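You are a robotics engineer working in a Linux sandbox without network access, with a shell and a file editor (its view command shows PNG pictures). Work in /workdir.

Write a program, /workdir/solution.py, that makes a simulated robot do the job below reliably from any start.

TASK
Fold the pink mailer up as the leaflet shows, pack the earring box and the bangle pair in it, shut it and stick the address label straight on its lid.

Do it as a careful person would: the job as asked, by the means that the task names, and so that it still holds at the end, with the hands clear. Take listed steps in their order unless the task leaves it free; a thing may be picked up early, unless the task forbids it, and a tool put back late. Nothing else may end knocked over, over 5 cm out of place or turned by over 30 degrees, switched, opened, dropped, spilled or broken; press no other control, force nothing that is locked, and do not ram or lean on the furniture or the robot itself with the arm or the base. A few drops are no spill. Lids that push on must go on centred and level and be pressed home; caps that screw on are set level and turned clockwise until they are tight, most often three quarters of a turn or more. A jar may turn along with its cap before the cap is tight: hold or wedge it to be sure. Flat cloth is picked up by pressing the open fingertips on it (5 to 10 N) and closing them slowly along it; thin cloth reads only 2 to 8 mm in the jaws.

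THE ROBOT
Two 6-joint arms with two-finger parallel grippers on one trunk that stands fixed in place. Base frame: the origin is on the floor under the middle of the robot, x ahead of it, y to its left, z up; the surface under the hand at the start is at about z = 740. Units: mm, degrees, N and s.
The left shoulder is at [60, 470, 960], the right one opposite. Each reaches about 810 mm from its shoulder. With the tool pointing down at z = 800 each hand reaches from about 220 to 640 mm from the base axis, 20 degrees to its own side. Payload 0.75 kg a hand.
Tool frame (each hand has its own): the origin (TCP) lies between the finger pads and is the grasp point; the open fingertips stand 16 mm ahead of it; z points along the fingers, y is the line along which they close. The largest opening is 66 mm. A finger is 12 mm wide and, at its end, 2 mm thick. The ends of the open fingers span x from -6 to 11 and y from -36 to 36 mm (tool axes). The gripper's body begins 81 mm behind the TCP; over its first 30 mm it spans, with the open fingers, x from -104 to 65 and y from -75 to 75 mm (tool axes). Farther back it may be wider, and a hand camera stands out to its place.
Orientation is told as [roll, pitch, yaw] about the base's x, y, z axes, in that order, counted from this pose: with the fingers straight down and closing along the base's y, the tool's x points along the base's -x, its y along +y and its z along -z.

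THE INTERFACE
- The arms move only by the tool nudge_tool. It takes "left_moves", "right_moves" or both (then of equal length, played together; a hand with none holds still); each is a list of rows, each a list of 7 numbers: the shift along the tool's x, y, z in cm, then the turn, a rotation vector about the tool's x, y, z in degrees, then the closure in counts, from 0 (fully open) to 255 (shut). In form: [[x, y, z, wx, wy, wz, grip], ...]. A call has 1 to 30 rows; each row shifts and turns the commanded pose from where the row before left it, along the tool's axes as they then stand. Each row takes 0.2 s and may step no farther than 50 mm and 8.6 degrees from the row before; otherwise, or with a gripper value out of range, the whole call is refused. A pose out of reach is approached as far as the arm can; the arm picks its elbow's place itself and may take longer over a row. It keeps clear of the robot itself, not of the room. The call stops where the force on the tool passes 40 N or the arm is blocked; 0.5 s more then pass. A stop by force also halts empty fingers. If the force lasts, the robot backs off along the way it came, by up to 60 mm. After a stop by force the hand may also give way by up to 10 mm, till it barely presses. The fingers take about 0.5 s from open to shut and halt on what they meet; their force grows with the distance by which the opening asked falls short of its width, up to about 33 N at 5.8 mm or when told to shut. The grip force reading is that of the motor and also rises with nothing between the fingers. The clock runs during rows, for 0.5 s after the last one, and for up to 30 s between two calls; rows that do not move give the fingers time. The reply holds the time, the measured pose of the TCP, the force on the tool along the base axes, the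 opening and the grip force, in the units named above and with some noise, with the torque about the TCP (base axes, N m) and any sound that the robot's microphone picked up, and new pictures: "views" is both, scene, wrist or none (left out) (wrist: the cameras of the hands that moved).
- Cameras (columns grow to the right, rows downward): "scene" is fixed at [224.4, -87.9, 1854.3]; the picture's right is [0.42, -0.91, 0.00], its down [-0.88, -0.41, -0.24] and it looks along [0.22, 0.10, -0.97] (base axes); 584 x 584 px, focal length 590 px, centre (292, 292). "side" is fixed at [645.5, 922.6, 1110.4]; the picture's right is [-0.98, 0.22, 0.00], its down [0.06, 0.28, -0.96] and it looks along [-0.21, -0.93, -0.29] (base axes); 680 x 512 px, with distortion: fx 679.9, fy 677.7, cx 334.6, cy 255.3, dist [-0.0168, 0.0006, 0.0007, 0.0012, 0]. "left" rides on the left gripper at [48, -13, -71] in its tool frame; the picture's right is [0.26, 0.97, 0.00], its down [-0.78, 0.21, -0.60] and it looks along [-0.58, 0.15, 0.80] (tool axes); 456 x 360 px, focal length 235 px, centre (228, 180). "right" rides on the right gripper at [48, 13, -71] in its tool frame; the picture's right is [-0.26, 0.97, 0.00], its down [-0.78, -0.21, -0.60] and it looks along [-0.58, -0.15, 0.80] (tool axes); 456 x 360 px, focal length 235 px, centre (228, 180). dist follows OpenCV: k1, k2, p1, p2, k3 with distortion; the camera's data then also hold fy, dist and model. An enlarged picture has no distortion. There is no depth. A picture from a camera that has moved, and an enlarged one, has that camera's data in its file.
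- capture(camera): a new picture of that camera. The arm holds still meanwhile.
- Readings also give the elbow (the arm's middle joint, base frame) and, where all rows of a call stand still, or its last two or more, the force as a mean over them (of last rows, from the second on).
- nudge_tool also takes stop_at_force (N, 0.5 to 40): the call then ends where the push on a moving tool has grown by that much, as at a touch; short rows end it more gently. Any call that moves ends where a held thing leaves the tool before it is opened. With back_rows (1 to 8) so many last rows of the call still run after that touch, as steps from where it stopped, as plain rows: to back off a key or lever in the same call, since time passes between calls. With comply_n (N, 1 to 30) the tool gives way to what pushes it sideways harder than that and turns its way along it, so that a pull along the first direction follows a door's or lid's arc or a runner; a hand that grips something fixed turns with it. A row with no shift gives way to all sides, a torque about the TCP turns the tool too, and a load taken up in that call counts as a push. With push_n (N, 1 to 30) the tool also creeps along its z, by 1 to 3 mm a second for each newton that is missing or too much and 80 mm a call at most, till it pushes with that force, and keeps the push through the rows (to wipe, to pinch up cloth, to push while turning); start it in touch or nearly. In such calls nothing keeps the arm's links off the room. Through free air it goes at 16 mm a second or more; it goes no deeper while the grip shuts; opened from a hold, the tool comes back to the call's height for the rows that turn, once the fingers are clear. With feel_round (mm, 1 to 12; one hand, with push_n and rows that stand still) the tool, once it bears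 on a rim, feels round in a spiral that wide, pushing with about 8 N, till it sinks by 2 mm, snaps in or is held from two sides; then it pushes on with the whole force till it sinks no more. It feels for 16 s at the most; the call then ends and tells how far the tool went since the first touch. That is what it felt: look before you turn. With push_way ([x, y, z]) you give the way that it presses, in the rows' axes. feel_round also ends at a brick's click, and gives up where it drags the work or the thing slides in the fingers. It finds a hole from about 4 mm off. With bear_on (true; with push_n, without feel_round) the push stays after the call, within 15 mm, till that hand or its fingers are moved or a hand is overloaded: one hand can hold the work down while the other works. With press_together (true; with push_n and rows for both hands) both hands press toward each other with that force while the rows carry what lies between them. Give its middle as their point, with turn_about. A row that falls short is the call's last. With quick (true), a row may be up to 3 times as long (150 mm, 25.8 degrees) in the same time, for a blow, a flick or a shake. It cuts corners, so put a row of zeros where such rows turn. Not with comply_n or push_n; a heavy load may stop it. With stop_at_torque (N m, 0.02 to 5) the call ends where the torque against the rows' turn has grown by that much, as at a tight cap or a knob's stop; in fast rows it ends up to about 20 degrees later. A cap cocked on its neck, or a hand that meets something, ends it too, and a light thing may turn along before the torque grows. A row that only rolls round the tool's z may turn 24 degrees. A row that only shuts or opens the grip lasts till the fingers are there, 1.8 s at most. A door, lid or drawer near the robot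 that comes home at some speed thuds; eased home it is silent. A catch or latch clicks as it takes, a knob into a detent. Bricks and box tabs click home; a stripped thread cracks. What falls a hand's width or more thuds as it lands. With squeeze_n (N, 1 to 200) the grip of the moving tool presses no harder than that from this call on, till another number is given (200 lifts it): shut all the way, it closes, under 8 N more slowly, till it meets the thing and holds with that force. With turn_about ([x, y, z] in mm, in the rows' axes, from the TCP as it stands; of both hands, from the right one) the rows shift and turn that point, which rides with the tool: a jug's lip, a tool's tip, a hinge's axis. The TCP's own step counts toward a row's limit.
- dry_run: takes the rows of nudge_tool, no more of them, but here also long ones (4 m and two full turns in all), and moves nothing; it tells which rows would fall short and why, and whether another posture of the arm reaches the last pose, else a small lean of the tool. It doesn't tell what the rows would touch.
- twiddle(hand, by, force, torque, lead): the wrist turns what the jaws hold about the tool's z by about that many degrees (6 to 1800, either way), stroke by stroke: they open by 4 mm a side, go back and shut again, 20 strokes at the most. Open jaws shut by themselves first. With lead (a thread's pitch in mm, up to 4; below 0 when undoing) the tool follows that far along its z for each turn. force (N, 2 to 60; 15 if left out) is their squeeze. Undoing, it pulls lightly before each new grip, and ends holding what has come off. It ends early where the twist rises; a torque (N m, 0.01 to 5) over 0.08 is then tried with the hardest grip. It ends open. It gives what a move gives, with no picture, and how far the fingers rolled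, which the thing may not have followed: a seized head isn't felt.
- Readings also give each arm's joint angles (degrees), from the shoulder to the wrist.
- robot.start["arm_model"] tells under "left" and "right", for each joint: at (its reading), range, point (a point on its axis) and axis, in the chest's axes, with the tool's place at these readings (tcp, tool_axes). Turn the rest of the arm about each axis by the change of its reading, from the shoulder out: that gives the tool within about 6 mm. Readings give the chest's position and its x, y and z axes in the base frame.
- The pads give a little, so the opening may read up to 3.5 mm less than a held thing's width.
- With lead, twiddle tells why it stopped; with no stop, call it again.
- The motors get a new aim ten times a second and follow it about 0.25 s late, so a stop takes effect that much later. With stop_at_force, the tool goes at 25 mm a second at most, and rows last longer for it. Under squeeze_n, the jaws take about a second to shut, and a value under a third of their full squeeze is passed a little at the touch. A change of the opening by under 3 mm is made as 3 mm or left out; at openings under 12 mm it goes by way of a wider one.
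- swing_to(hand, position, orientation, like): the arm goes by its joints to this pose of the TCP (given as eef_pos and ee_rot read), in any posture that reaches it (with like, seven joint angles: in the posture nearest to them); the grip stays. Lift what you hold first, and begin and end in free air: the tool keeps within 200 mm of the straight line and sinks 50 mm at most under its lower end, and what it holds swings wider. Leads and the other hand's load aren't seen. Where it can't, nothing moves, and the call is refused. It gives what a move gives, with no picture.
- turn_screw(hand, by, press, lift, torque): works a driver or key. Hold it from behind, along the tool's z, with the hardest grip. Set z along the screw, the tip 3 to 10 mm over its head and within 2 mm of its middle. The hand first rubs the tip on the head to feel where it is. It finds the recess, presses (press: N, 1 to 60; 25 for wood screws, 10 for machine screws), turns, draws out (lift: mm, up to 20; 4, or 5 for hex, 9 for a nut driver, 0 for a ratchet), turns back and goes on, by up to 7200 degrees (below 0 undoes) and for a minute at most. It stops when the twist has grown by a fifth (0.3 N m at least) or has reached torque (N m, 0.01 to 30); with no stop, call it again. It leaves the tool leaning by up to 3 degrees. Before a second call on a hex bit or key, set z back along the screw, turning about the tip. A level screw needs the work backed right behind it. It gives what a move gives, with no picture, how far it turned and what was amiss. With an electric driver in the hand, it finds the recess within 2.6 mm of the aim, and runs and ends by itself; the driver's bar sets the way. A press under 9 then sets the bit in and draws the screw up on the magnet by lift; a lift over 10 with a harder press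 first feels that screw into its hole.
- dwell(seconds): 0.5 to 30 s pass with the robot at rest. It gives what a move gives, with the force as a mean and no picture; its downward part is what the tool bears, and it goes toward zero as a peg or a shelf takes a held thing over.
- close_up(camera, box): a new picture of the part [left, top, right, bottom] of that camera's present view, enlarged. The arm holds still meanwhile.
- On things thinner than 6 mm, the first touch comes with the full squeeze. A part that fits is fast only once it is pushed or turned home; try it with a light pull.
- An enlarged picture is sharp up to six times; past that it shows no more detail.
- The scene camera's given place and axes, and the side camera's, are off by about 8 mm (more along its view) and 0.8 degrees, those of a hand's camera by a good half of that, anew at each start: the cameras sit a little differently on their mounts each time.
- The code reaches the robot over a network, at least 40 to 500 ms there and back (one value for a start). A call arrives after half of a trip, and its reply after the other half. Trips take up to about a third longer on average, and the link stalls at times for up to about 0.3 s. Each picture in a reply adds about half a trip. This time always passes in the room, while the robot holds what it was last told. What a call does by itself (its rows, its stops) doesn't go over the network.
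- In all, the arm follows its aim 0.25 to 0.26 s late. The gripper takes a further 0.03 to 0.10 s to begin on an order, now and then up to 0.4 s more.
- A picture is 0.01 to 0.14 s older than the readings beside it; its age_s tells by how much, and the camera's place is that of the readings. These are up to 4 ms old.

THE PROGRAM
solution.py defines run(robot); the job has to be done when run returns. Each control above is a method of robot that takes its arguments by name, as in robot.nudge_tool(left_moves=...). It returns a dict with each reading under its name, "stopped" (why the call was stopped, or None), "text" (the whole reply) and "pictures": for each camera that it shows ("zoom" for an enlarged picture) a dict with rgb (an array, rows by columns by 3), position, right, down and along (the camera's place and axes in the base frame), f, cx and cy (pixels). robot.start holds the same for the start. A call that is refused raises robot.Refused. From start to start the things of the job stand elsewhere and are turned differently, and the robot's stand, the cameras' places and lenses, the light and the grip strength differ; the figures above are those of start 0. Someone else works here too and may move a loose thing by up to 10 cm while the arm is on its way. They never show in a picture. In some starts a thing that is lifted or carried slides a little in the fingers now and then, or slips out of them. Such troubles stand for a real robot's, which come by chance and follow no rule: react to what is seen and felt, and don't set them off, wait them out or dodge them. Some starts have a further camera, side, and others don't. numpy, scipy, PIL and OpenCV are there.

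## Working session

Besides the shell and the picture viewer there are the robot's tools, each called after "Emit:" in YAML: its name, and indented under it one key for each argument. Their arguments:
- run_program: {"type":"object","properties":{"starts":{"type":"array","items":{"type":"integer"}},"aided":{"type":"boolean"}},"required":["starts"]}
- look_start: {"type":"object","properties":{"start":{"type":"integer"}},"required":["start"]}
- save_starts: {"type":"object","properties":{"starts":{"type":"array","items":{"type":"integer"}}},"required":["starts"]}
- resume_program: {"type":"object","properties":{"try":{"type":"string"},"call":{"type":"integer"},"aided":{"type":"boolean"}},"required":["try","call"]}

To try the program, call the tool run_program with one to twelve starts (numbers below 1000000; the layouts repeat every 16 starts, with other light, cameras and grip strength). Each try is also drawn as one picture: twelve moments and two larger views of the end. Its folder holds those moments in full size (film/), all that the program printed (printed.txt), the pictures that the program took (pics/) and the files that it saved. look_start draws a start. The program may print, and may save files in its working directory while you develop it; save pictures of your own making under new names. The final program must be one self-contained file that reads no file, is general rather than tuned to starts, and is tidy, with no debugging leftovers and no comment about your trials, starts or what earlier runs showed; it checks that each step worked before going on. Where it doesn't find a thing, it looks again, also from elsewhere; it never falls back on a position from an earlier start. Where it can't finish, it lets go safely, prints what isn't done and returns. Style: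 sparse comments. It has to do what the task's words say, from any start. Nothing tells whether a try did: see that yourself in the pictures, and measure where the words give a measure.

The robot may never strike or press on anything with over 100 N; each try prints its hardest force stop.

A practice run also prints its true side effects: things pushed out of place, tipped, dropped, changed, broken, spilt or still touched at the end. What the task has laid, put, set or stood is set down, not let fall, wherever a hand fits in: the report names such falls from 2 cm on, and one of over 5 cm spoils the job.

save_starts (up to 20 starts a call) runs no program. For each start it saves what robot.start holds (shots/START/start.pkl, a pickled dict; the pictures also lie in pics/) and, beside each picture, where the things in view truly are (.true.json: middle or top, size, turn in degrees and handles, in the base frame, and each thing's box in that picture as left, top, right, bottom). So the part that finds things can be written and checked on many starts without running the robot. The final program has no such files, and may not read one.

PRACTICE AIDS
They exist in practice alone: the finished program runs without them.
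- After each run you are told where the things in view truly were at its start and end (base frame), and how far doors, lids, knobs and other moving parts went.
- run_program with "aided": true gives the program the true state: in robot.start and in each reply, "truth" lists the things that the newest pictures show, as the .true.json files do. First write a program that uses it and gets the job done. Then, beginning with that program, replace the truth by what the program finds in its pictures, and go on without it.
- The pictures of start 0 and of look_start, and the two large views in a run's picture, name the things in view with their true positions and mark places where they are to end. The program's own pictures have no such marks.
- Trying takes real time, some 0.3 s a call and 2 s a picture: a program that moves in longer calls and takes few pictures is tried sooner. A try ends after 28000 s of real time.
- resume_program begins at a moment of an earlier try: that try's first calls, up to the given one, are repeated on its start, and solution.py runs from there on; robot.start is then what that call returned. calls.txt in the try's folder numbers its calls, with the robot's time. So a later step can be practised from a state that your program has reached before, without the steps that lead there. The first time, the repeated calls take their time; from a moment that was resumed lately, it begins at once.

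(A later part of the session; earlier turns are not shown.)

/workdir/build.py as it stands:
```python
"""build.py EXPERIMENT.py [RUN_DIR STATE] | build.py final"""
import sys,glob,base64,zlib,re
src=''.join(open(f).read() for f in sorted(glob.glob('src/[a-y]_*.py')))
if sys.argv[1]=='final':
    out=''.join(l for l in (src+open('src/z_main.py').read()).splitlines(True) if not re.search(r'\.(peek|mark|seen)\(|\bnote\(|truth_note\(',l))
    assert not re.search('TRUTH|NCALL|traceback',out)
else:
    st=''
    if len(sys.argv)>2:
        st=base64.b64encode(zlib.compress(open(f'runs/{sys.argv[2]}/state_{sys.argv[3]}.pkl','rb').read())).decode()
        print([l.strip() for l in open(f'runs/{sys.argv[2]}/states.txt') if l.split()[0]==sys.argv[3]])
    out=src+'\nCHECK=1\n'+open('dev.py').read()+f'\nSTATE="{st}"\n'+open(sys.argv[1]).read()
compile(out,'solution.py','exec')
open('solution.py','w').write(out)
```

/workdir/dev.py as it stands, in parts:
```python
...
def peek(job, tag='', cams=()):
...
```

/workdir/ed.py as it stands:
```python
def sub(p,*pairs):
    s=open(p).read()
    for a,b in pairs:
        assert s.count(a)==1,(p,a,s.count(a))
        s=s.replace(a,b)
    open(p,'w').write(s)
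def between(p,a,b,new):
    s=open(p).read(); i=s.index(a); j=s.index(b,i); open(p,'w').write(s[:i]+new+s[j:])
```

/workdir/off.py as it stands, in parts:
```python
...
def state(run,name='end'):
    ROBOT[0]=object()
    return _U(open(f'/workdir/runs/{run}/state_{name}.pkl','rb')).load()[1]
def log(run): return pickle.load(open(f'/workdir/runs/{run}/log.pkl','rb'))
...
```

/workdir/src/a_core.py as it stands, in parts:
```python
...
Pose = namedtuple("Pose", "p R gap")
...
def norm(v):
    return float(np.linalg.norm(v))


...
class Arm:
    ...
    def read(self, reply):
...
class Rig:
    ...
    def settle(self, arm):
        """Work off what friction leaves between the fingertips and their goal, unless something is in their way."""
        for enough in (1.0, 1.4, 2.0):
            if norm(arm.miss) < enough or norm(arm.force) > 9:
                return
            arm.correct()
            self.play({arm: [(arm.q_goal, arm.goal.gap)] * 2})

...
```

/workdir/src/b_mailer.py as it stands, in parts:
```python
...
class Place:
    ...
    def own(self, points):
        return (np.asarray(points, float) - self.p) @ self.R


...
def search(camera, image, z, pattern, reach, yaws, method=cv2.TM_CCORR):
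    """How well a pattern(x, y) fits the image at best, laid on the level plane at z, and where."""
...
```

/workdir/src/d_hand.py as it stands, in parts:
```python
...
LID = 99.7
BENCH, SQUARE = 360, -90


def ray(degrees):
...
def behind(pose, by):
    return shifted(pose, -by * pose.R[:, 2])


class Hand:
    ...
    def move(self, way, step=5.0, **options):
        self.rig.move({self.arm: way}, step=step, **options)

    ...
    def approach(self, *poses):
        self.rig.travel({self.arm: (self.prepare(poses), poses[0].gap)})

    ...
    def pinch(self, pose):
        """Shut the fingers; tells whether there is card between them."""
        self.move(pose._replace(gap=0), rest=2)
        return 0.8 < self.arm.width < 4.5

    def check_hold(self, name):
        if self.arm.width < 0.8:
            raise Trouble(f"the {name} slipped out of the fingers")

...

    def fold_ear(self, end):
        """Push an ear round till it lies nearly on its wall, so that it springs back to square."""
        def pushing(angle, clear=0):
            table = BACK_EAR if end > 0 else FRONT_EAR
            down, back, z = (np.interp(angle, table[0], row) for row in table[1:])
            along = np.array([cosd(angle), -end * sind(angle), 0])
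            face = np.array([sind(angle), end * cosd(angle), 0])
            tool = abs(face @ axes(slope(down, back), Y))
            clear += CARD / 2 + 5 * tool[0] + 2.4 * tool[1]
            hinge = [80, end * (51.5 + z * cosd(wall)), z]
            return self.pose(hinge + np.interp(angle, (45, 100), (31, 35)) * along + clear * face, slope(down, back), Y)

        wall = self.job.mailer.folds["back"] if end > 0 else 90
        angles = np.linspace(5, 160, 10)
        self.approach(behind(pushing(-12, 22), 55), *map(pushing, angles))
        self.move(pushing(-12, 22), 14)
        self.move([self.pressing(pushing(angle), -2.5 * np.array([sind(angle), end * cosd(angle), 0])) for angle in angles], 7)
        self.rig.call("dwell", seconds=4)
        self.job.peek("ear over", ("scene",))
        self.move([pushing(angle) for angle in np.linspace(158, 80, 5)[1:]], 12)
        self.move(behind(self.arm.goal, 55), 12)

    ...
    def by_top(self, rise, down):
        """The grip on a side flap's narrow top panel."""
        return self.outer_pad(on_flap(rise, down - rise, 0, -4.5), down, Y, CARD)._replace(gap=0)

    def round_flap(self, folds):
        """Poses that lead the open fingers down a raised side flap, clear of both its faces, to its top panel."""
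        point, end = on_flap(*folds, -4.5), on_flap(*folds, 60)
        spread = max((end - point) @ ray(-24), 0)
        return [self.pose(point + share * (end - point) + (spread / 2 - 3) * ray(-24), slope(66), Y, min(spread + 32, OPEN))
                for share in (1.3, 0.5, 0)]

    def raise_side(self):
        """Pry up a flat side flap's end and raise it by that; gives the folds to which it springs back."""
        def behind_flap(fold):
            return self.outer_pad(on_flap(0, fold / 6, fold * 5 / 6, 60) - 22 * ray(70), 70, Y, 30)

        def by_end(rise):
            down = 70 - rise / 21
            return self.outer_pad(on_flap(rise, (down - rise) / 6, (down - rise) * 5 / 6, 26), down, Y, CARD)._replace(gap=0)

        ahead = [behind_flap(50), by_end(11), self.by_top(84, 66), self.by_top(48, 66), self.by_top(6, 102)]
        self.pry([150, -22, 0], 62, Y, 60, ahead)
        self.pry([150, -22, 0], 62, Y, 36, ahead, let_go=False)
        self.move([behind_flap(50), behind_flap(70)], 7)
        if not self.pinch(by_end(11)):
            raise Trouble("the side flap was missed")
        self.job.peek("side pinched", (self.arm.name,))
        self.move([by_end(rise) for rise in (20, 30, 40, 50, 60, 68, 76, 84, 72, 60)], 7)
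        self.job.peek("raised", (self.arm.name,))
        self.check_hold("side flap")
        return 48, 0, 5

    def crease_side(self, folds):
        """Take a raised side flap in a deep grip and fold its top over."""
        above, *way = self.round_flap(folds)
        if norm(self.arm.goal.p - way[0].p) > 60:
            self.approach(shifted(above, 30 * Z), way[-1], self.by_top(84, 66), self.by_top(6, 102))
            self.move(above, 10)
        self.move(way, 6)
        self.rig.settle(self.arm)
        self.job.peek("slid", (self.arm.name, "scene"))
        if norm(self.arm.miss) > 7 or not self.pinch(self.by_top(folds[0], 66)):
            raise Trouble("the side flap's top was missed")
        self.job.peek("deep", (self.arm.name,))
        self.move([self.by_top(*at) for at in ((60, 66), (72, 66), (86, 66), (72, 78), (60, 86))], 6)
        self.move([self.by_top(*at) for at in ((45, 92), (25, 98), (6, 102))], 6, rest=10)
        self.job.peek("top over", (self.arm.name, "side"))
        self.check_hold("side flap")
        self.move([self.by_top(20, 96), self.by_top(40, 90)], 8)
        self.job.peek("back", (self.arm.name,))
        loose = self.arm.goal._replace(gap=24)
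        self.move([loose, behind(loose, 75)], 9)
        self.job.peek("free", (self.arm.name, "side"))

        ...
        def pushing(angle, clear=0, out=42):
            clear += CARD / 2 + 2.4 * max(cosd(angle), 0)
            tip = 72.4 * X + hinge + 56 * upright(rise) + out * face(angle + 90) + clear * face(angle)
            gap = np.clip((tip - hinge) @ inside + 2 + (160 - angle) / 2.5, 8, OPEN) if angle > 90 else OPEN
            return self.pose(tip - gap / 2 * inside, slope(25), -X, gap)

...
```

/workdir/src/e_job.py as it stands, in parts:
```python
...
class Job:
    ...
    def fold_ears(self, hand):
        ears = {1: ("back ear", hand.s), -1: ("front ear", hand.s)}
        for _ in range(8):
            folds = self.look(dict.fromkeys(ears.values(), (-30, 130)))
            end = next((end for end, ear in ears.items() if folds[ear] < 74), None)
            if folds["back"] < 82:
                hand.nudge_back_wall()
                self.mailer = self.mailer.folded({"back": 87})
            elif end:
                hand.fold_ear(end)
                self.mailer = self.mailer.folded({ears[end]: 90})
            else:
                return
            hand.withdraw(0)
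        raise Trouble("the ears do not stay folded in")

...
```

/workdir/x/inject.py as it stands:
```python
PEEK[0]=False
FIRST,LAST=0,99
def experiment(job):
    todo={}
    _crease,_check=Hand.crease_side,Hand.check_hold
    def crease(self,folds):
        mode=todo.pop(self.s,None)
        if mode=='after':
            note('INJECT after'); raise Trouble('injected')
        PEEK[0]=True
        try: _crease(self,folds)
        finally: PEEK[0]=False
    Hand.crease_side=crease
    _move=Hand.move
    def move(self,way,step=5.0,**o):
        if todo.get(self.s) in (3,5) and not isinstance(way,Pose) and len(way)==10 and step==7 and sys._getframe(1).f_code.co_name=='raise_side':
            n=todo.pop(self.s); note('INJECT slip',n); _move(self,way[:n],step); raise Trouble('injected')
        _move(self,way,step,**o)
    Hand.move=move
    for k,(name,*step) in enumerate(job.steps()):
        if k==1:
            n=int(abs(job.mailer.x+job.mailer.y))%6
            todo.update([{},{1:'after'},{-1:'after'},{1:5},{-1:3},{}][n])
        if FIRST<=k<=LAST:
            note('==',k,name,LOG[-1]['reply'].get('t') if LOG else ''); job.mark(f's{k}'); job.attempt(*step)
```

```bash
cd /workdir && for r in runs/067_*; do echo "== $r"; python3 - $r <<'E'
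import sys,re
L=open(sys.argv[1]+'/notes.txt').read().split('\n')
out=[]
for i,l in enumerate(L):
    if re.match(r'\d+ INJECT',l): out.append(l)
    if re.match(r'\d+ look .* [LR]o=\d+ [LR]t=.* T:',l): out.append(re.sub(r' (B|F|[LR][bf]e|[LR]w|lid)=-?\d+','',l)[:110])
    m=re.match(r'(\d+) (slid|deep|top over|free) (.*)',l)
    if m:
        t=next((x for x in L[i+1:i+3] if 'T:' in x),'')
        segs=[s for s in m[3].split('|') if not re.search(r'\[-?(3\d|4\d)\.\d* -[45]\d',s)]
        out.append(f'  {m[2]:8s}'+' '.join(segs)[:75]+' '+' '.join(re.findall(r'[LR][oti]=-?\d+',t)))
print('\n'.join(out))
E
done
```

```text
== runs/067_start200
176 INJECT after
185 look 365 -20 -92.3 s=0.91 Lo=30 Lt=4 Li=12 T: Li=7 Lo=34 Lt=4 | [2.1 0.7 1. ] 0 0
  slid    L [-148.8 -22.4 30.1] miss [-0.7 -0.4 0.1] w 52.8 F [-2 -3 2]  Li=7 Lo=34 Lt=4
206 look 365 -18 -92.2 s=0.91 Lo=32 Lt=1 Li=14 T: Li=7 Lo=35 Lt=4 | [2. 0.4 1. ] 0 0
  slid    L [-147.8 -20.9 31.3] miss [-0.5 1.1 -0.3] w 53.2 F [0 0 -1]  Li=7 Lo=34 Lt=4
== runs/067_start207
184 INJECT after
193 look 368 -146 -91.2 s=0.94 Lo=35 Lt=4 Li=6 T: Li=4 Lo=36 Lt=4 | [-3.2 6. 1. ] 0 0
  slid    L [-146.4 -22.1 33.3] miss [-0.1 -0.1 -0.5] w 54.6 F [-3 -2 1]  Li=4 Lo=36 Lt=4
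  deep    L [-137.5 -21.4 39.9] miss [-1.4 0.6 0.5] w 2.7 F [-5 -3 3]  Li=16 Lo=35 Lt=17
  top overL [-144.7 -19.8 12.4] miss [0.7 2.2 2. ] w 2.3 F [-3 -2 3]  Li=8 Lo=7 Lt=88
  free    L [-132.9 -19.8 117.8] miss [-1.4 2.2 -1.6] w 24.2 F [0 0 -1]  Li=4 Lo=29 Lt=48
  slid    R [132.9 -22.8 45.6] miss [0.5 -0.8 -1.6] w 46.8 F [-2 2 -2]  Li=98 Lo=90 Lt=82 Ri=2 Ro=34 Rt=10
  deep    R [128.5 -23.4 50.2] miss [2.1 -1.4 -0.3] w 2.3 F [2 -1 0]  Li=98 Lo=90 Lt=82 Ri=5 Ro=45 Rt=17
  top overR [143.9 -22.6 11.8] miss [-1.4 -0.6 1.3] w 2.3 F [2 -2 2]  Li=98 Lo=90 Lt=82 Ri=6 Ro=5 Rt=92
  free    R [132.3 -22.7 116.8] miss [0.8 -0.7 -2.6] w 24.2 F [0 0 -1]  Li=98 Lo=90 Lt=82 Ri=2 Rt=50
== runs/067_start209
  slid    L [-131.7 -22. 46.6] miss [0.7 -0. -0.6] w 47.1 F [-2 -1 0]  Li=5 Lo=36 Lt=6
  deep    L [-128.6 -21.8 48.5] miss [-2.2 0.2 -2. ] w 2.3 F [-6 -3 5]  Li=8 Lo=45 Lt=14
  top overL [-144.7 -21. 11.4] miss [0.7 1. 0.9] w 2.3 F [-3 -1 2]  Li=8 Lo=6 Lt=89
  free    L [-132.4 -22.1 117.8] miss [-0.9 -0.1 -1.6] w 24.2 F [-1 0 -2]  Li=4 Lo=28 Lt=49
  slid    R [132.2 -21. 47.8] miss [-0.2 1. 0.6] w 47.1 F [2 -1 1]  Li=98 Lo=90 Lt=81 Ri=2 Ro=31 Rt=16
  deep    R [127.4 -20. 51.5] miss [0.9 2. 1. ] w 2.3 F [4 -2 4]  Li=98 Lo=90 Lt=81 Ri=3 Ro=46 Rt=18
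  top overR [142.6 -19.9 15.4] miss [-2.8 2.1 4.9] w 2.3 F [1 -2 2]  Li=98 Lo=90 Lt=81 Ri=5 Ro=7 Rt=90
  free    R [132.7 -22.2 119.6] miss [1.2 -0.2 0.3] w 24.2 F [0 0 -2]  Li=98 Lo=90 Lt=81 Ri=2 Rt=49
== runs/067_start210
  slid    L [-131.5 -21.4 46.9] miss [0.9 0.6 -0.3] w 46.8 F [-2 0 1]  Lo=34 Lt=13
  deep    L [-126. -22.2 50.6] miss [0.4 -0.2 0.2] w 2.2 F [-4 -3 5]  Li=2 Lo=46 Lt=18
  top overL [-143.6 -20.6 11.7] miss [1.7 1.4 1.2] w 2.2 F [-3 -1 2]  Li=3 Lo=5 Lt=94
  free    L [-129.8 -20.7 118.5] miss [1.7 1.3 -0.9] w 24.0 F [0 0 -2]  Li=2 Lo=27 Lt=53
  slid    R [132.7 -21.9 46.8] miss [0.3 0.1 -0.4] w 47.0 F [2 -1 0]  Li=98 Lo=90 Lt=82 Ri=8 Ro=33 Rt=8
  deep    R [127.6 -22.2 50.5] miss [1.2 -0.2 0. ] w 2.2 F [6 -2 4]  Li=98 Lo=90 Lt=82 Ri=6 Ro=47 Rt=15
  top over R [143.7 -19. 14.9] miss [-1.7 3. 4.5] w 2.2 F [3 -1 2]  Li=98 Lo=90 Lt=82 Ri=5 Ro=8 Rt=89
  free    R [133.1 -20. 118.9] miss [1.7 2. -0.5] w 24.2 F [0 0 -2]  Li=98 Lo=90 Lt=82 Ri=2 Rt=50
== runs/067_start212
  slid    L [-131.5 -22.4 48.2] miss [0.9 -0.4 1. ] w 46.8 F [2 2 -1]  Li=2 Lo=36 Lt=10
  deep    L [-127.5 -21.4 52. ] miss [-1.1 0.6 1.5] w 1.8 F [-4 -2 2]  Li=4 Lo=49 Lt=13
  top overL [-146. -21.1 11.9] miss [-0.6 0.9 1.4] w 1.8 F [-3 -2 2]  Li=15 Lo=5 Lt=81
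  free    L [-133. -20.4 118.8] miss [-1.5 1.6 -0.6] w 23.8 F [-1 -1 -2]  Li=2 Lo=28 Lt=44
292 INJECT slip 5
304 look 361 44 -90.0 s=0.75 Ro=17 Rt=4 Ri=27 T: Li=98 Lo=90 Lt=81 Ri=20 Rt=1 | [-4.7 -5. 1. ] 1 0
  slid     R [132.9 -21.7 47.4] miss [0.4 0.3 0.2] w 46.8 F [2 -2 0]  Li=98 Lo=90 Lt=81 Ri=14 Ro=33 Rt=1
  deep    R [128.3 -21.3 49.5] miss [1.9 0.7 -1. ] w 2.3 F [5 -2 4]  Li=98 Lo=90 Lt=81 Ri=12 Ro=43 Rt=17
  top over R [143.8 -19.5 15.4] miss [-1.6 2.5 4.9] w 2.5 F [2 -1 4]  Li=98 Lo=90 Lt=81 Ri=16 Ro=7 Rt=83
  free    R [131.3 -23. 116.1] miss [-0.2 -1. -3.3] w 24.2 F [0 0 -2]  Li=98 Lo=90 Lt=81 Ri=6 Rt=45
== runs/067_start213
  slid    L [-131.8 -22.6 46.9] miss [0.7 -0.6 -0.3] w 46.8 F [0 0 1] ['stops so far: Li=6 Lo=38 Lt=1
  deep    L [-127.2 -22. 50.7] miss [-0.8 0. 0.2] w 2.5 F [-5 -5 6] ['stops so far: 1 Li=11 Lo=47 Lt=12
  top overL [-144.8 -21.4 12.6] miss [0.6 0.6 2.1] w 2.4 F [-3 -1 2] ['stops so far:  Li=7 Lo=6 Lt=91
  free    L [-131.9 -22.1 118.8] miss [-0.4 -0.1 -0.6] w 24.4 F [0 0 -2] ['stops so f Li=4 Lo=28 Lt=51
270 INJECT slip 5
282 look 362 126 -89.9 s=0.74 Ro=25 Rt=4 Ri=15 T: Lo=90 Lt=80 Ri=14 Ro=24 Rt=6 | [3. 2. 1.] -0 0
  slid     R [151.8 -22.2 24.2] miss [-0.7 -0.2 0.6] w 56.1 F [4 -3 1] ['stops so far Li=99 Lo=90 Lt=80 Ri=14 Ro=24 Rt=6
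  deep    R [143.1 -21.8 31.5] miss [1.8 0.2 1.1] w 2.7 F [6 -4 4] ['stops so far: 1, Li=99 Lo=90 Lt=80 Ri=27 Ro=25 Rt=16
  top over R [143.7 -20.8 16. ] miss [-1.6 1.2 5.5] w 2.5 F [3 -2 3] ['stops so far:  Li=99 Lo=90 Lt=80 Ri=21 Ro=8 Rt=74
  free    R [133.7 -20.1 119.7] miss [2.2 1.9 0.3] w 24.4 F [-1 1 -2] ['stops so far: Li=99 Lo=90 Lt=80 Ri=9 Rt=41
== runs/067_start214
177 INJECT slip 3
187 look 362 -42 -90.3 s=0.92 Lo=16 Lt=3 Li=14 T: Li=8 Lo=13 Lt=12 | [6.3 0.3 1. ] -1 0
  slid    L [-132.8 -20.9 47.5] miss [-0.4 1.1 0.3] w 46.4 F [0 -1 -3]  Li=2 Lo=34 Lt=13
  deep    L [-129.6 -19.8 50.7] miss [-3.2 2.2 0.2] w 2.2 F [-4 -2 2]  Li=4 Lo=46 Lt=16
  top overL [-144.8 -19.4 14.1] miss [0.5 2.6 3.6] w 2.2 F [-1 -1 2]  Li=8 Lo=6 Lt=88
  free    L [-133.6 -20.6 119.3] miss [-2.1 1.4 -0.1] w 24.1 F [0 0 -2]  Li=2 Lo=29 Lt=47
  slid    R [132.2 -22.7 46.7] miss [-0.2 -0.7 -0.5] w 47.0 F [2 -2 2]  Li=99 Lo=90 Lt=80 Ri=5 Ro=32 Rt=12
  deep    R [127.5 -22. 50.7] miss [1.1 -0. 0.2] w 2.2 F [5 -2 5]  Li=99 Lo=90 Lt=80 Ri=4 Ro=46 Rt=17
  top over R [143.3 -19.5 13.8] miss [-2. 2.5 3.4] w 2.2 F [1 1 2]  Li=99 Lo=90 Lt=80 Ri=5 Ro=7 Rt=89
  free    R [132.9 -22. 119.1] miss [1.4 0. -0.2] w 24.1 F [0 0 -2]  Li=99 Lo=90 Lt=80 Ri=1 Rt=48
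== runs/067_start215
  slid    L [-132.9 -22.3 47.2] miss [-0.5 -0.3 0. ] w 46.5 F [-1 -2 1]  Li=11 Lo=36 Lt=1
  deep    L [-127.4 -22.3 50.9] miss [-1. -0.3 0.5] w 2.4 F [-4 -3 4]  Li=10 Lo=48 Lt=12
  top overL [-145.7 -21.5 12.4] miss [-0.3 0.5 1.9] w 2.4 F [-3 -1 1]  Li=7 Lo=6 Lt=91
  free    L [-132.1 -21.7 119.2] miss [-0.6 0.3 -0.1] w 24.1 F [0 0 -1]  Li=8 Lo=29 Lt=48
256 INJECT slip 5
268 look 359 66 -89.4 s=0.83 Ro=18 Rt=1 Ri=14 T: Li=98 Lo=90 Lt=81 Ri=8 Rt=10 | [0.3 -1.3 1. ] -1 0
  slid     R [132.9 -21.1 46.6] miss [0.4 0.9 -0.6] w 46.5 F [1 1 -2]  Li=98 Lo=90 Lt=81 Ri=2 Ro=35 Rt=10
  deep    R [129.5 -19.9 50. ] miss [3.1 2.1 -0.5] w 2.1 F [5 -2 4]  Li=98 Lo=90 Lt=81 Ri=4 Ro=46 Rt=16
  top overR [145.5 -19.1 11.6] miss [0.2 2.9 1.2] w 2.1 F [4 -2 3]  Li=98 Lo=90 Lt=81 Ri=6 Ro=5 Rt=92
  free    R [133.5 -20. 117.6] miss [2. 2. -1.7] w 24.1 F [0 0 -2]  Li=98 Lo=90 Lt=81 Ri=2 Rt=50
== runs/067_start219
  slid    L [-132.8 -22.8 47.3] miss [-0.4 -0.8 0.1] w 46.8 F [-2 -2 1]  Li=11 Lo=36 Lt=1
  deep    L [-128.2 -22.5 50. ] miss [-1.8 -0.5 -0.5] w 2.5 F [-3 -3 2]  Li=12 Lo=47 Lt=11
  top overL [-145.4 -21.5 12.1] miss [-0. 0.5 1.7] w 2.3 F [-3 -2 2]  Li=10 Lo=6 Lt=89
  free    L [-132.3 -21.6 119. ] miss [-0.8 0.4 -0.4] w 24.4 F [0 0 -2]  Li=8 Lo=28 Lt=48
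258 INJECT after
267 look 364 134 -90.5 s=0.80 Ro=30 Rt=2 Ri=18 T: Lo=90 Lt=80 Ri=3 Ro=30 Rt=16 | [-2. -3. 1.] 0 0
  slid     R [147.7 -22.3 30.3] miss [0.3 -0.3 0.6] w 50.0 F [3 -1 0]  Li=99 Lo=90 Lt=80 Ri=3 Ro=30 Rt=16
  deep    R [140.2 -21.9 35.4] miss [1.4 0.1 0.3] w 3.6 F [5 -4 4]  Li=99 Lo=90 Lt=80 Ri=8 Ro=31 Rt=25
  top over R [143.8 -21. 14.4] miss [-1.5 1. 3.9] w 2.3 F [3 -2 2]  Li=99 Lo=90 Lt=80 Ri=4 Ro=10 Rt=88
  free    R [132.9 -20.4 118.8] miss [1.4 1.6 -0.6] w 24.4 F [-1 1 -2]  Li=99 Lo=90 Lt=80 Ri=2 Rt=49
308 look 369 96 -87.8 s=0.64 Ro=55 Rt=55 Ri=51 T: Li=98 Lo=90 Lt=81 | [-0.9 -2.6 1. ] 1 0
== runs/067_start220
176 INJECT slip 3
186 look 366 -46 -90.6 s=0.93 Lo=13 Lt=4 Li=19 T: Li=24 Lo=12 | [1. 2. 1.] -0 0
  slid    L [-132.2 -21.8 47.4] miss [0.2 0.2 0.2] w 46.8 F [-2 -2 1]  Li=13 Lo=35 Lt=2
  deep    L [-128. -20.9 49.8] miss [-1.6 1.1 -0.7] w 2.5 F [-7 -3 5]  Li=12 Lo=48 Lt=11
  top overL [-147.8 -20.3 12.6] miss [-2.5 1.7 2.2] w 2.7 F [-6 -3 4]  Li=20 Lo=8 Lt=80
  free    L [-131.8 -20.5 118.8] miss [-0.3 1.5 -0.5] w 24.4 F [0 0 -1]  Li=10 Lo=31 Lt=43
  slid    R [132.5 -22. 46.3] miss [0.1 -0. -0.8] w 46.8 F [3 -2 1]  Li=96 Lo=90 Lt=84 Ri=7 Ro=35 Rt=4
  deep    R [128.3 -21.5 48.8] miss [1.9 0.5 -1.7] w 2.5 F [6 -2 5]  Li=96 Lo=90 Lt=84 Ri=12 Ro=45 Rt=11
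  top overR [143.7 -21. 12. ] miss [-1.7 1. 1.5] w 2.5 F [3 -2 2]  Li=96 Lo=90 Lt=84 Ri=12 Ro=6 Rt=85
  free    R [132. -22.1 116.8] miss [0.5 -0.1 -2.6] w 24.4 F [0 0 -2]  Li=96 Lo=90 Lt=84 Ri=6 Rt=46
== runs/067_start221
  slid    L [-131.9 -22. 47.2] miss [0.5 -0. 0. ] w 46.6 F [-2 -2 1]  Li=2 Lo=36 Lt=8
  deep    L [-127.7 -21.9 49.6] miss [-1.3 0.1 -0.9] w 2.2 F [-4 -3 4]  Li=5 Lo=45 Lt=17
  top overL [-143.8 -21.4 11. ] miss [1.5 0.6 0.5] w 2.2 F [-1 -2 2]  Li=4 Lo=5 Lt=93
  free    L [-132.6 -22.6 118.4] miss [-1.1 -0.6 -1. ] w 24.1 F [0 0 -1]  Li=2 Lo=28 Lt=51
  slid    R [133.3 -22. 47.4] miss [0.9 0. 0.2] w 46.6 F [2 -2 1]  Li=95 Lo=90 Lt=84 Ri=2 Ro=35 Rt=10
  deep    R [128.3 -21.1 50.8] miss [1.9 0.9 0.3] w 1.9 F [6 -3 4]  Li=95 Lo=90 Lt=84 Ri=5 Ro=46 Rt=15
  top overR [144. -20.7 13.9] miss [-1.4 1.3 3.4] w 2.2 F [2 -1 3]  Li=95 Lo=90 Lt=84 Ri=12 Ro=6 Rt=83
  free    R [131.7 -21.2 117.6] miss [0.2 0.8 -1.7] w 24.1 F [0 -1 -2]  Li=95 Lo=90 Lt=84 Ri=2 Rt=45
== runs/067_start222
  slid    L [-132.9 -23.2 46.7] miss [-0.5 -1.2 -0.5] w 46.4 F [-2 -1 2]  Li=3 Lo=36 Lt=7
  deep    L [-127.7 -22.5 50.2] miss [-1.3 -0.5 -0.3] w 2.2 F [-5 -3 4]  Li=4 Lo=48 Lt=16
  top overL [-147.8 -21.7 12.9] miss [-2.5 0.3 2.5] w 2.2 F [-6 -4 5]  Li=12 Lo=8 Lt=86
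  free    L [-131.9 -21.7 119.7] miss [-0.5 0.3 0.3] w 24.1 F [0 0 -2]  Li=2 Lo=30 Lt=46
  slid    R [132.3 -22.3 46.6] miss [-0.2 -0.3 -0.6] w 47.2 F [4 -3 1]  Li=96 Lo=90 Lt=83 Ri=7 Ro=34 Rt=5
  deep    R [127.9 -22.1 51. ] miss [1.5 -0.1 0.5] w 2.2 F [4 -2 3]  Li=96 Lo=90 Lt=83 Ri=12 Ro=44 Rt=12
  top overR [141.7 -21.3 14.4] miss [-3.7 0.7 3.9] w 2.2 F [3 -2 2]  Li=96 Lo=90 Lt=83 Ri=11 Ro=5 Rt=86
  free    R [131.2 -23.1 118.4] miss [-0.3 -1.1 -0.9] w 24.1 F [0 -1 -2]  Li=96 Lo=90 Lt=83 Ri=5 Rt=47
```

```bash
cd /workdir && cat lg.py; python3 lg.py 067_start213 s3 111 122; sed -n 125,140p runs/067_start213/calls.txt | cut -c1-200
```

```text
"""lg.py RUN STATE from to : the calls in the mailer's axes"""
from off import *
run,st,a,b=sys.argv[1],sys.argv[2],int(sys.argv[3]),int(sys.argv[4])
m=state(run,st).mailer
if len(sys.argv)>5: m=Mailer(*map(float,sys.argv[5:8]))
for e in log(run):
    if a<=e['n']<=b and 'args' in e:
        out=[]
        for arm in ('left','right'):
            if arm+'_moves' in e['args'] or e['args'].get('hand')==arm:
                h,g=Pose(*e['here'][arm]),Pose(*e['goal'][arm])
                out.append(f"{arm[0]} n={len(e['args'].get(arm+'_moves',[]))} {m.own(h.p)} miss {(h.p-g.p)@m.R} rot {turn_of(h.R@g.R.T)@m.R} w {h.gap} F {np.round(np.array(e['reply'][arm+'_contact_force'])@m.R).astype(int)}")
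        tf=true_folds(e) if e['cams'] else {}
        print(e['n'],e['name'][:5],' | '.join(out).replace('[ ','[').replace('  ',' ').replace('  ',' '),' '.join(f'{nm(k)}={v:.0f}' for k,v in tf.items() if abs(v)>1))
111 nudge l n=3 [-101.1 -80.9 14.1] miss [0.1 0.8 -0.4] rot [0.1 0.1 0.4] w 65.9 F [-2 -1 1] 
112 nudge l n=27 [-74.9 -81.8 45.2] miss [-0.8 3.1 0.4] rot [0.3 0.1 0.2] w 65.9 F [-3 -1 -1] 
113 nudge l n=5 [-107. -80.3 43.6] miss [1.1 1.5 -0.1] rot [0.2 -0.2 0.4] w 65.9 F [2 1 -1] 
114 nudge l n=14 [-141.8 -86.5 64.3] miss [-1.5 1.2 -1.1] rot [0. -0. 0.2] w 29.3 F [1 1 1] 
115 nudge l n=1 [-142. -86.8 64.1] miss [-1.7 0.8 -1.3] rot [-0. 0. 0.2] w 29.3 F [0 0 2] 
116 nudge l n=7 [-119.8 -88.8 14.8] miss [0.5 -1.4 0.4] rot [0. 0. 0.] w 29.3 F [-1 -1 2] 
117 nudge l n=2 [-120.7 -86.3 13.6] miss [-0.4 1.1 -0.8] rot [0.3 0.2 -0.3] w 29.3 F [0 -2 2] 
118 nudge l n=2 [-120.8 -87.5 14. ] miss [-0.6 -0.1 -0.4] rot [-0. -0.2 0.1] w 29.3 F [2 2 -3] 
119 nudge l n=12 [-114.5 -86.8 13.8] miss [-23.2 0.2 1.4] rot [-1.1 -0.9 1. ] w 28.7 F [3 1 1] 
120 swing l n=0 [-114.6 -87. 13.8] miss [-23.3 0. 1.3] rot [-1.2 -0.9 1. ] w 28.8 F [-1 1 0] 
121 nudge l n=5 [-109.1 -86. 19.4] miss [5.4 0.8 5.7] rot [0.5 -1.1 -0.2] w 46.1 F [1 0 5] 
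122 nudge l n=13 [-145.6 -87.7 100.8] miss [0. -0.5 -0.4] rot [-0.1 0.1 -0.3] w 47.0 F [0 -1 -3] 
125 286.9 s nudge_tool
126 290.5 s nudge_tool
127 292.9 s nudge_tool
128 293.4 s close_up
129 297.8 s nudge_tool
130 300.2 s nudge_tool
131 302.5 s nudge_tool
132 305.7 s nudge_tool
133 307.3 s nudge_tool
134 313.7 s nudge_tool
135 315.6 s nudge_tool
136 319.4 s nudge_tool
137 320.6 s nudge_tool
138 323.2 s nudge_tool
139 324.6 s nudge_tool
140 328.6 s nudge_tool
```

```bash
cd /workdir && grep -l "passed its limit" runs/05[5-9]_*/notes.txt runs/06*/notes.txt | while read f; do echo $f; grep -B3 "SOUND.*passed its limit" $f | cut -c1-130 | grep -v '^--' | tail -5; done; grep -n "swing_to" runs/065_start205/calls.txt | head -30
```

```text
runs/056_start0/notes.txt
112 look 361 -19 -90.3 s=0.53 T: Lbe=-13 Rw=4 | [-1.3 1.3 1. ] 0 0
121 pried L [-80. -79. 44.3] miss [-7.1 3.4 -0.6] w 66.0 F [-6 -1 2] | R [183.7 -2.7 4.2] miss [-6. 6. 13.5] w 0.0 F [2 -1 23] 
122 released L [-108.9 -76.4 44.2] miss [-1.8 1.6 0.5] w 66.0 F [2 2 -2] 
127  SOUND ['stopped in row 1 (right hand): the force on the tool passed its limit at 40 N (the readings are from after the stop);
runs/057_start15/notes.txt
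316 == 5 pack the earring box 697.5
318 look 371 -5 -90.7 s=0.36 lid=0 T: Lbe=90 Lfe=90 Li=97 Lw=1 Lo=90 Lt=82 Rw=3 | [-3.2 5.4 1. ] 1 0
323 seen earring box (array([-0.8, 0.5, -3.9]), -2, 747) [479.0, 177.0, 760.0]
326  SOUND ['stopped in row 1 (left hand): the force on the tool passed its limit at 40 N (the readings are from after the stop); 
runs/060_start60/notes.txt
77 look 308 -47 -87.9 s=0.93 T: | [2.7 1.9 2. ] -0 0
86 pried L [-82.2 79.5 41.5] miss [-11.2 9.8 -2.1] w 66.0 F [-9 -2 5] | R [182.8 -1.8 3.3] miss [-4.4 4.3 7.6] w 0.0 F [0 1 20] 
87 released L [-106.6 78.4 43.8] miss [0.4 0.4 0.1] w 66.0 F [3 3 -2] 
95  SOUND ['stopped in row 2 (right hand): the force on the tool passed its limit at 40 N (the readings are from after the stop); 
runs/062_start11/notes.txt
452  SOUND ['stopped in row 5 (left hand): the force on the tool passed its limit at 44 N (the readings are from after the stop); 

463 look 376 113 -89.1 s=0.71 lid=91 tuck=84 T: F=89 lid=90 Rbe=90 Rfe=89 Ri=84 Rw=-34 Ro=90 Rt=95 tuck=89 LABEL [362.0, -293.0, 8
477 look 355 98 -90.4 s=0.68 lid=90 tuck=84 T: B=90 lid=90 Rbe=90 Rfe=89 Ri=84 Rw=-33 Ro=90 Rt=95 tuck=89 LABEL [362.0, -293.0, 81
485  SOUND ['stopped in row 7 (left hand): the force on the tool passed its limit at 40 N (the readings are from after the stop); 
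runs/063_start24/notes.txt
79 look 310 -24 -87.4 s=0.96 T: | [1.5 -0.8 2. ] 0 0
86 pried L [-80.8 80.9 44.4] miss [-9.8 10.6 0.6] w 66.1 F [-7 -1 2] | R [183.6 -2.5 5.9] miss [-4. 3.8 11. ] w 0.0 F [2 -1 23] 
87 released L [-105.8 78.2 44.7] miss [1.2 0.2 1. ] w 65.9 F [3 2 -2] 
95  SOUND ['stopped in row 2 (right hand): the force on the tool passed its limit at 40 N (the readings are from after the stop); 
runs/064_start112/notes.txt
114 look 361 -21 -89.7 s=0.92 B=86 T: Lbe=-12 Rw=2 | [-2.7 2. 2. ] 1 0
121 pried L [-74.2 -81.9 46.2] miss [-1.2 0.5 1.3] w 66.1 F [-1 0 -2] | R [181. -1.7 5. ] miss [-6.9 5.2 11.7] w 0.0 F [2 -2 21] 
122 released L [-108.7 -77. 43.2] miss [-1.6 1. -0.5] w 66.1 F [2 1 0] 
129  SOUND ['stopped in row 5 (left hand): the force on the tool passed its limit at 40 N (the readings are from after the stop); 
runs/066_start209/notes.txt
67 look 308 -16 -88.9 s=0.93 T: | [-0.1 -2.2 2. ] -0 0
75 pried L [-79.1 78.2 44.1] miss [-8.5 7.9 0.4] w 66.0 F [-7 -2 3] | R [183.3 -1.6 5.4] miss [-4.7 4.4 10.6] w 0.0 F [3 -3 24] 
76 released L [-106.2 77.3 43.2] miss [0.8 -0.7 -0.5] w 66.0 F [1 2 -2] 
85  SOUND ['stopped in row 2 (right hand): the force on the tool passed its limit at 40 N (the readings are from after the stop); 
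runs/067_start213/notes.txt
106 look 362 17 -90.5 s=0.91 B=85 T: Lbe=-12 Rbe=-11 | [4. 1. 1.] -2 0
112 pried L [-73.7 -78.5 45.2] miss [-0.8 3.2 0.4] w 65.9 F [-3 -1 -1] | R [184.3 -4. 2.8] miss [-4.5 2.7 10.7] w 0.0 F [2 0 18] 
113 released L [-105.9 -76.5 43.6] miss [1.2 1.5 -0.1] w 65.9 F [2 1 -1] 
119  SOUND ['stopped in row 5 (left hand): the force on the tool passed its limit at 42 N (the readings are from after the stop); 
runs/067_start219/notes.txt
298  SOUND ['stopped in row 12 (right hand): the force on the tool passed its limit at 40 N (the readings are from after the stop)
319 look 364 81 -90.0 s=0.62 T: B=91 F=90 Lbe=90 Lfe=90 Li=98 Lw=1 Lo=90 Lt=81 lid=-5 Rfe=96 Ri=51 | [-1.5 -1.4 2. ] 1 1
322 drawn L [-33. -54.1 48.3] miss [6.8 7.5 13.4] w 2.3 F [-1 0 16] | R [91.9 -23.4 52.3] miss [0.9 -1.4 0. ] w 56.3 F [3 -1 1] ['
323 ironed L [-34.6 -51.6 47.8] miss [5.2 10. 12.8] w 2.5 F [-3 2 16] | R [76.2 -17.3 52.7] miss [0.8 7.9 13.9] w 43.5 F [15 -6 16
324  SOUND ['stopped in row 12 (right hand): the force on the tool passed its limit at 41 N (the readings are from after the stop)
1:1 1.7 s swing_to
2:2 3.8 s swing_to
78:78 128.3 s swing_to
95:95 183.3 s swing_to
144:144 312.8 s swing_to
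159:159 351.8 s swing_to
177:177 403.2 s swing_to
184:184 419.2 s swing_to
185:185 420.1 s swing_to
208:208 467.6 s swing_to
227:227 520.7 s swing_to
253:253 584.9 s swing_to
254:254 585.8 s swing_to
263:263 604.8 s swing_to
271:271 615.1 s swing_to
275:275 622.6 s swing_to
365:365 809.4 s swing_to
393:393 879.6 s swing_to
414:414 937.6 s swing_to
```

```bash
cd /workdir && cat > t37.py <<'E'
from off import *
run,st,a,b=sys.argv[1],sys.argv[2],int(sys.argv[3]),int(sys.argv[4])
m=state(run,st).mailer
for e in log(run):
    if a<=e['n']<=b and 'args' in e:
        out=[]
        for arm in ('left','right'):
            if arm+'_contact_force' not in e['reply']: continue
            h,g=Pose(*e['here'][arm]),Pose(*e['goal'][arm])
            out.append(f"{arm[0]} n={len(e['args'].get(arm+'_moves',[]))} {m.own(h.p)} miss {(h.p-g.p)@m.R} w {h.gap} F {np.round(np.array(e['reply'][arm+'_contact_force'])@m.R).astype(int)}")
        print(e['n'],e['name'][:5],' | '.join(out).replace('[ ','[').replace('  ',' ').replace('  ',' '))
E
python3 t37.py 066_start209 s2 80 86; echo; python3 t37.py 063_start24 s2 92 96; echo; python3 t37.py 060_start60 s2 92 96; echo;  python3 t37.py 064_start112 s3 125 130; echo; python3 t37.py 067_start221 s2 78 92
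```

```text
80 nudge l n=8 [-144.1 74.8 65.3] miss [-0.3 -1. -0.2] w 29.9 F [-1 -1 1] | r n=0 [180.3 -2.9 5.3] miss [-4.8 4.2 10.6] w 0.0 F [3 -2 25]
81 nudge l n=7 [-124.6 75.3 14.4] miss [-0.8 -0.9 -0. ] w 29.9 F [-1 -2 1] | r n=0 [180.3 -2.9 5.3] miss [-4.8 4.2 10.6] w 0.0 F [2 -2 24]
82 nudge l n=2 [-123.2 75. 14. ] miss [0.6 -1.2 -0.4] w 29.9 F [-2 -1 2] | r n=0 [180.3 -2.9 5.3] miss [-4.8 4.2 10.6] w 0.0 F [3 -2 24]
83 nudge l n=2 [-123.3 77.8 14.7] miss [0.5 1.6 0.3] w 29.9 F [0 0 -2] | r n=0 [180.3 -2.9 5.3] miss [-4.8 4.2 10.6] w 0.0 F [2 -1 25]
84 nudge l n=12 [-95.6 79. 11.4] miss [-0.5 2.3 -0.8] w 8.3 F [-3 -2 2] | r n=0 [180.3 -2.8 5.3] miss [-4.8 4.2 10.6] w 0.0 F [3 -2 25]
85 nudge l n=3 [-93.8 79.1 12.8] miss [0.6 2.3 1.3] w 1.8 F [0 1 0] | r n=0 [179.7 -3.9 5.5] miss [-5.5 3.1 10.7] w 9.4 F [2 -2 3]
86 swing l n=0 [-93.9 79. 12.7] miss [0.5 2.2 1.2] w 1.8 F [0 -1 0] | r n=0 [179.3 -3.2 5.7] miss [-5.8 3.8 10.9] w 0.0 F [1 -1 0]

92 nudge l n=7 [-123.1 71.5 13.4] miss [-0.8 -0.9 -1. ] w 29.9 F [-1 -2 1] | r n=0 [183. -3.4 5.9] miss [-4.3 3.8 11. ] w 0.0 F [2 -2 22]
93 nudge l n=2 [-122.2 72.9 13.4] miss [0.1 0.5 -1. ] w 29.9 F [-1 -2 2] | r n=0 [183. -3.4 5.9] miss [-4.3 3.8 11. ] w 0.0 F [3 -2 23]
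94 nudge l n=12 [-95.1 74.2 10.7] miss [-1.5 0.9 -1.5] w 8.5 F [-2 -1 1] | r n=0 [183. -3.4 5.9] miss [-4.3 3.8 11. ] w 0.0 F [3 -1 22]
95 nudge l n=3 [-92.5 74.4 12.6] miss [0.3 1. 1.1] w 1.8 F [0 0 0] | r n=0 [182.6 -3.5 6. ] miss [-4.7 3.7 11.1] w 0.0 F [0 -1 5]
96 swing l n=0 [-92.5 74.2 12.7] miss [0.4 0.8 1.1] w 1.8 F [-1 -1 0] | r n=0 [182.7 -3.5 6. ] miss [-4.6 3.7 11.1] w 0.0 F [0 -1 2]

92 nudge l n=7 [-122.9 76.2 13.1] miss [-0.2 -0.3 -1.3] w 29.9 F [-3 -1 3] | r n=0 [180.7 -2.2 3.7] miss [-4.8 4.1 8. ] w 0.0 F [2 1 18]
93 nudge l n=2 [-121.6 77. 14.2] miss [1.1 0.5 -0.3] w 29.9 F [2 2 -2] | r n=0 [180.6 -2. 3.5] miss [-5. 4.2 7.8] w 0.0 F [2 0 18]
94 nudge l n=12 [-95.6 77.5 11.7] miss [-1.6 0.4 -0.5] w 8.6 F [-3 -1 2] | r n=0 [180.9 -2. 3.5] miss [-4.6 4.2 7.8] w 0.0 F [0 0 19]
95 nudge l n=3 [-93.2 77.2 12.7] miss [0.1 0. 1.2] w 1.8 F [0 -1 0] | r n=0 [180.4 -2. 4. ] miss [-5.2 4.3 8.3] w 0.0 F [0 0 1]
96 swing l n=0 [-93. 77.3 13.1] miss [0.3 0.1 1.6] w 1.8 F [-1 -1 1] | r n=0 [180.2 -1.8 4. ] miss [-5.3 4.5 8.3] w 0.0 F [0 0 0]

125 nudge l n=7 [-141.5 -85.8 14.3] miss [-2. -0.3 -0.1] w 29.6 F [-1 -1 2] | r n=0 [163. -10.2 4.6] miss [-6.2 5.3 11.3] w 0.0 F [2 -1 22]
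126 nudge l n=2 [-139.3 -83.7 14. ] miss [0.2 1.8 -0.4] w 29.6 F [0 0 0] | r n=0 [163. -10.2 4.6] miss [-6.2 5.3 11.3] w 0.0 F [1 -1 22]
127 nudge l n=2 [-138.8 -84.6 16.2] miss [0.7 0.9 1.8] w 29.6 F [0 0 -2] | r n=0 [163. -10.2 4.6] miss [-6.2 5.3 11.3] w 0.0 F [2 -1 22]
128 nudge l n=2 [-139.2 -86.1 14.2] miss [0.3 -0.6 -0.2] w 29.6 F [-1 -1 1] | r n=0 [163. -10.2 4.6] miss [-6.2 5.3 11.3] w 0.0 F [2 -1 22]
129 nudge l n=12 [-137. -84.8 13.6] miss [-26.5 1.4 1.2] w 29.6 F [0 0 1] | r n=0 [162.9 -10.3 5.2] miss [-6.3 5.2 11.9] w 0.0 F [2 -1 4]
130 swing l n=0 [-137.3 -85.7 13.3] miss [-26.8 0.5 0.9] w 29.6 F [-1 -1 -1] | r n=0 [162.6 -10. 5.4] miss [-6.6 5.5 12.1] w 0.0 F [1 -1 2]

78 nudge l n=8 [-262.9 82.1 269.5] miss [1.9 4.6 -0.6] w 30.0 F [0 3 -1] | r n=0 [181.1 -1.8 2.6] miss [-5.6 2.5 7.4] w 0.0 F [1 0 18]
79 swing l n=0 [-262.4 79.6 269.8] miss [2.4 2. -0.3] w 30.0 F [2 3 0] | r n=0 [181.1 -1.8 2.6] miss [-5.6 2.5 7.4] w 0.0 F [0 0 16]
80 nudge l n=8 [-143.3 77.4 67.3] miss [-1.3 -3.3 1.8] w 30.0 F [-1 -1 1] | r n=0 [181.1 -1.8 2.6] miss [-5.6 2.5 7.4] w 0.0 F [-2 1 16]
81 nudge l n=7 [-122.3 78.8 14.5] miss [-0.3 -2. 0.1] w 30.0 F [0 -2 1] | r n=0 [181.1 -1.8 2.6] miss [-5.6 2.5 7.4] w 0.0 F [-1 1 17]
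82 nudge l n=2 [-121.4 81.8 14.3] miss [0.6 1. -0.1] w 30.0 F [-1 -2 1] | r n=0 [181.1 -1.8 2.6] miss [-5.6 2.5 7.4] w 0.0 F [-1 0 17]
83 nudge l n=12 [-95.6 85.3 11.5] miss [-2.3 4.1 -0.7] w 7.8 F [-3 -2 2] | r n=0 [181.1 -1.8 2.6] miss [-5.6 2.5 7.4] w 0.0 F [0 1 18]
84 nudge l n=3 [-92.4 85.5 13.4] miss [0.1 4.3 1.9] w 1.9 F [-5 -2 5] | r n=0 [181.1 -1.8 2.6] miss [-5.6 2.5 7.4] w 0.0 F [-1 0 16]
85 nudge l n=13 [-95.5 69. 35.2] miss [0.1 6. 4.4] w 2.2 F [0 -1 3] | r n=0 [180.9 -2.2 2.6] miss [-5.8 2.2 7.4] w 0.0 F [0 0 17]
86 nudge l n=16 [-97.3 43.8 34.5] miss [-2. 5.9 3.2] w 1.9 F [0 3 -1] | r n=0 [181. -2.2 2.6] miss [-5.8 2.1 7.3] w 0.0 F [-1 0 19]
87 nudge l n=14 [-94.3 31.9 29. ] miss [0.2 17.4 17.5] w 5.2 F [-5 0 13] | r n=0 [181. -2.2 2.5] miss [-5.8 2.1 7.2] w 0.0 F [-2 0 17]
88 dwell l n=0 [-93.4 30.9 28.1] miss [1. 16.4 16.7] w 4.8 F [-6 -1 11] | r n=0 [181.5 -2.1 2.5] miss [-5.2 2.2 7.2] w 0.0 F [0 0 18]
89 nudge l n=14 [-96.8 50.1 33.8] miss [-0.3 3. 0.4] w 1.9 F [-1 -1 2] | r n=0 [181.6 -2.2 2.5] miss [-5.2 2.2 7.3] w 0.0 F [0 1 18]
90 nudge l n=2 [-96.7 49.4 32.1] miss [-0.3 2.3 -1.3] w 17.8 F [0 -1 2] | r n=0 [181.9 -2.4 2.4] miss [-4.8 1.9 7.1] w 0.0 F [0 -1 19]
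91 nudge l n=6 [-174.4 48. 76.4] miss [-0.1 1.8 -2.2] w 17.8 F [1 2 -2] | r n=0 [181.9 -2.4 2.4] miss [-4.9 1.9 7.1] w 0.0 F [1 1 18]
92 nudge l n=8 [-225.8 68.6 333. ] miss [1.4 2.4 0.5] w 17.8 F [1 1 0] | r n=0 [181.9 -2.4 2.4] miss [-4.9 1.9 7.1] w 0.0 F [0 0 18]
```

```bash
cd /workdir && cp -r src src_bak_067 && python3 - <<'E'
from ed import *
sub('src/d_hand.py',
("def fold_ear(self, end):","def fold_ear(self, end, far):"),
("angles = np.linspace(5, 160, 10)\n        self.approach(behind(pushing(-12, 22), 55)","angles = np.linspace(5, far, 10)\n        self.approach(behind(pushing(-12, 22), 55)"),
("np.linspace(158, 80, 5)[1:]","np.linspace(far, 80, 5)[1:]"),
("""        self.check_hold("side flap")
        return 48, 0, 5
""","""        self.check_hold("side flap")
        return SPRUNG
"""),
("""        self.move(way, 6)
        self.rig.settle(self.arm)
        self.job.peek("slid", (self.arm.name, "scene"))
        if norm(self.arm.miss) > 7 or not self.pinch(self.by_top(folds[0], 66)):""",
"""        self.move(way + [self.round_flap(SPRUNG)[-1]], 6)
        self.rig.settle(self.arm)
        self.job.peek("slid", (self.arm.name, "scene"))
        if norm(self.arm.miss) > 7 or not self.pinch(self.by_top(SPRUNG[0], 66)):"""),
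("BENCH, SQUARE = 360, -90\n","BENCH, SQUARE = 360, -90\nSPRUNG = 48, 0, 5\n"))
sub('src/e_job.py',
("if folds[ear] < 74), None)","if folds[ear] < 83), None)"),
("hand.fold_ear(end)","hand.fold_ear(end, 154 if folds[ears[end]] < 45 else 160)"))
E
cat x/to4.py; sed -e 's/^FIRST,LAST=0,99/FIRST,LAST=0,4/' -e "s/todo.update(\[.*\]\[n\])/todo.update([{},{1:'after'},{-1:'after'},{1:'after',-1:'after'},{},{}][n])/" x/inject.py | sed -e 's/^        PEEK\[0\]=True/        pass/' > x/inj4.py; grep -n "todo.update\|FIRST" x/inj4.py; python3 build.py x/inj4.py
```

```text
PEEK[0]=False
FIRST,LAST=0,4
def experiment(job):
    for k,(name,*step) in enumerate(job.steps()):
        if FIRST<=k<=LAST:
            note('==',k,name,LOG[-1]['reply'].get('t') if LOG else ''); job.mark(f's{k}'); job.attempt(*step)
2:FIRST,LAST=0,4
23:            todo.update([{},{1:'after'},{-1:'after'},{1:'after',-1:'after'},{},{}][n])
24:        if FIRST<=k<=LAST:
```

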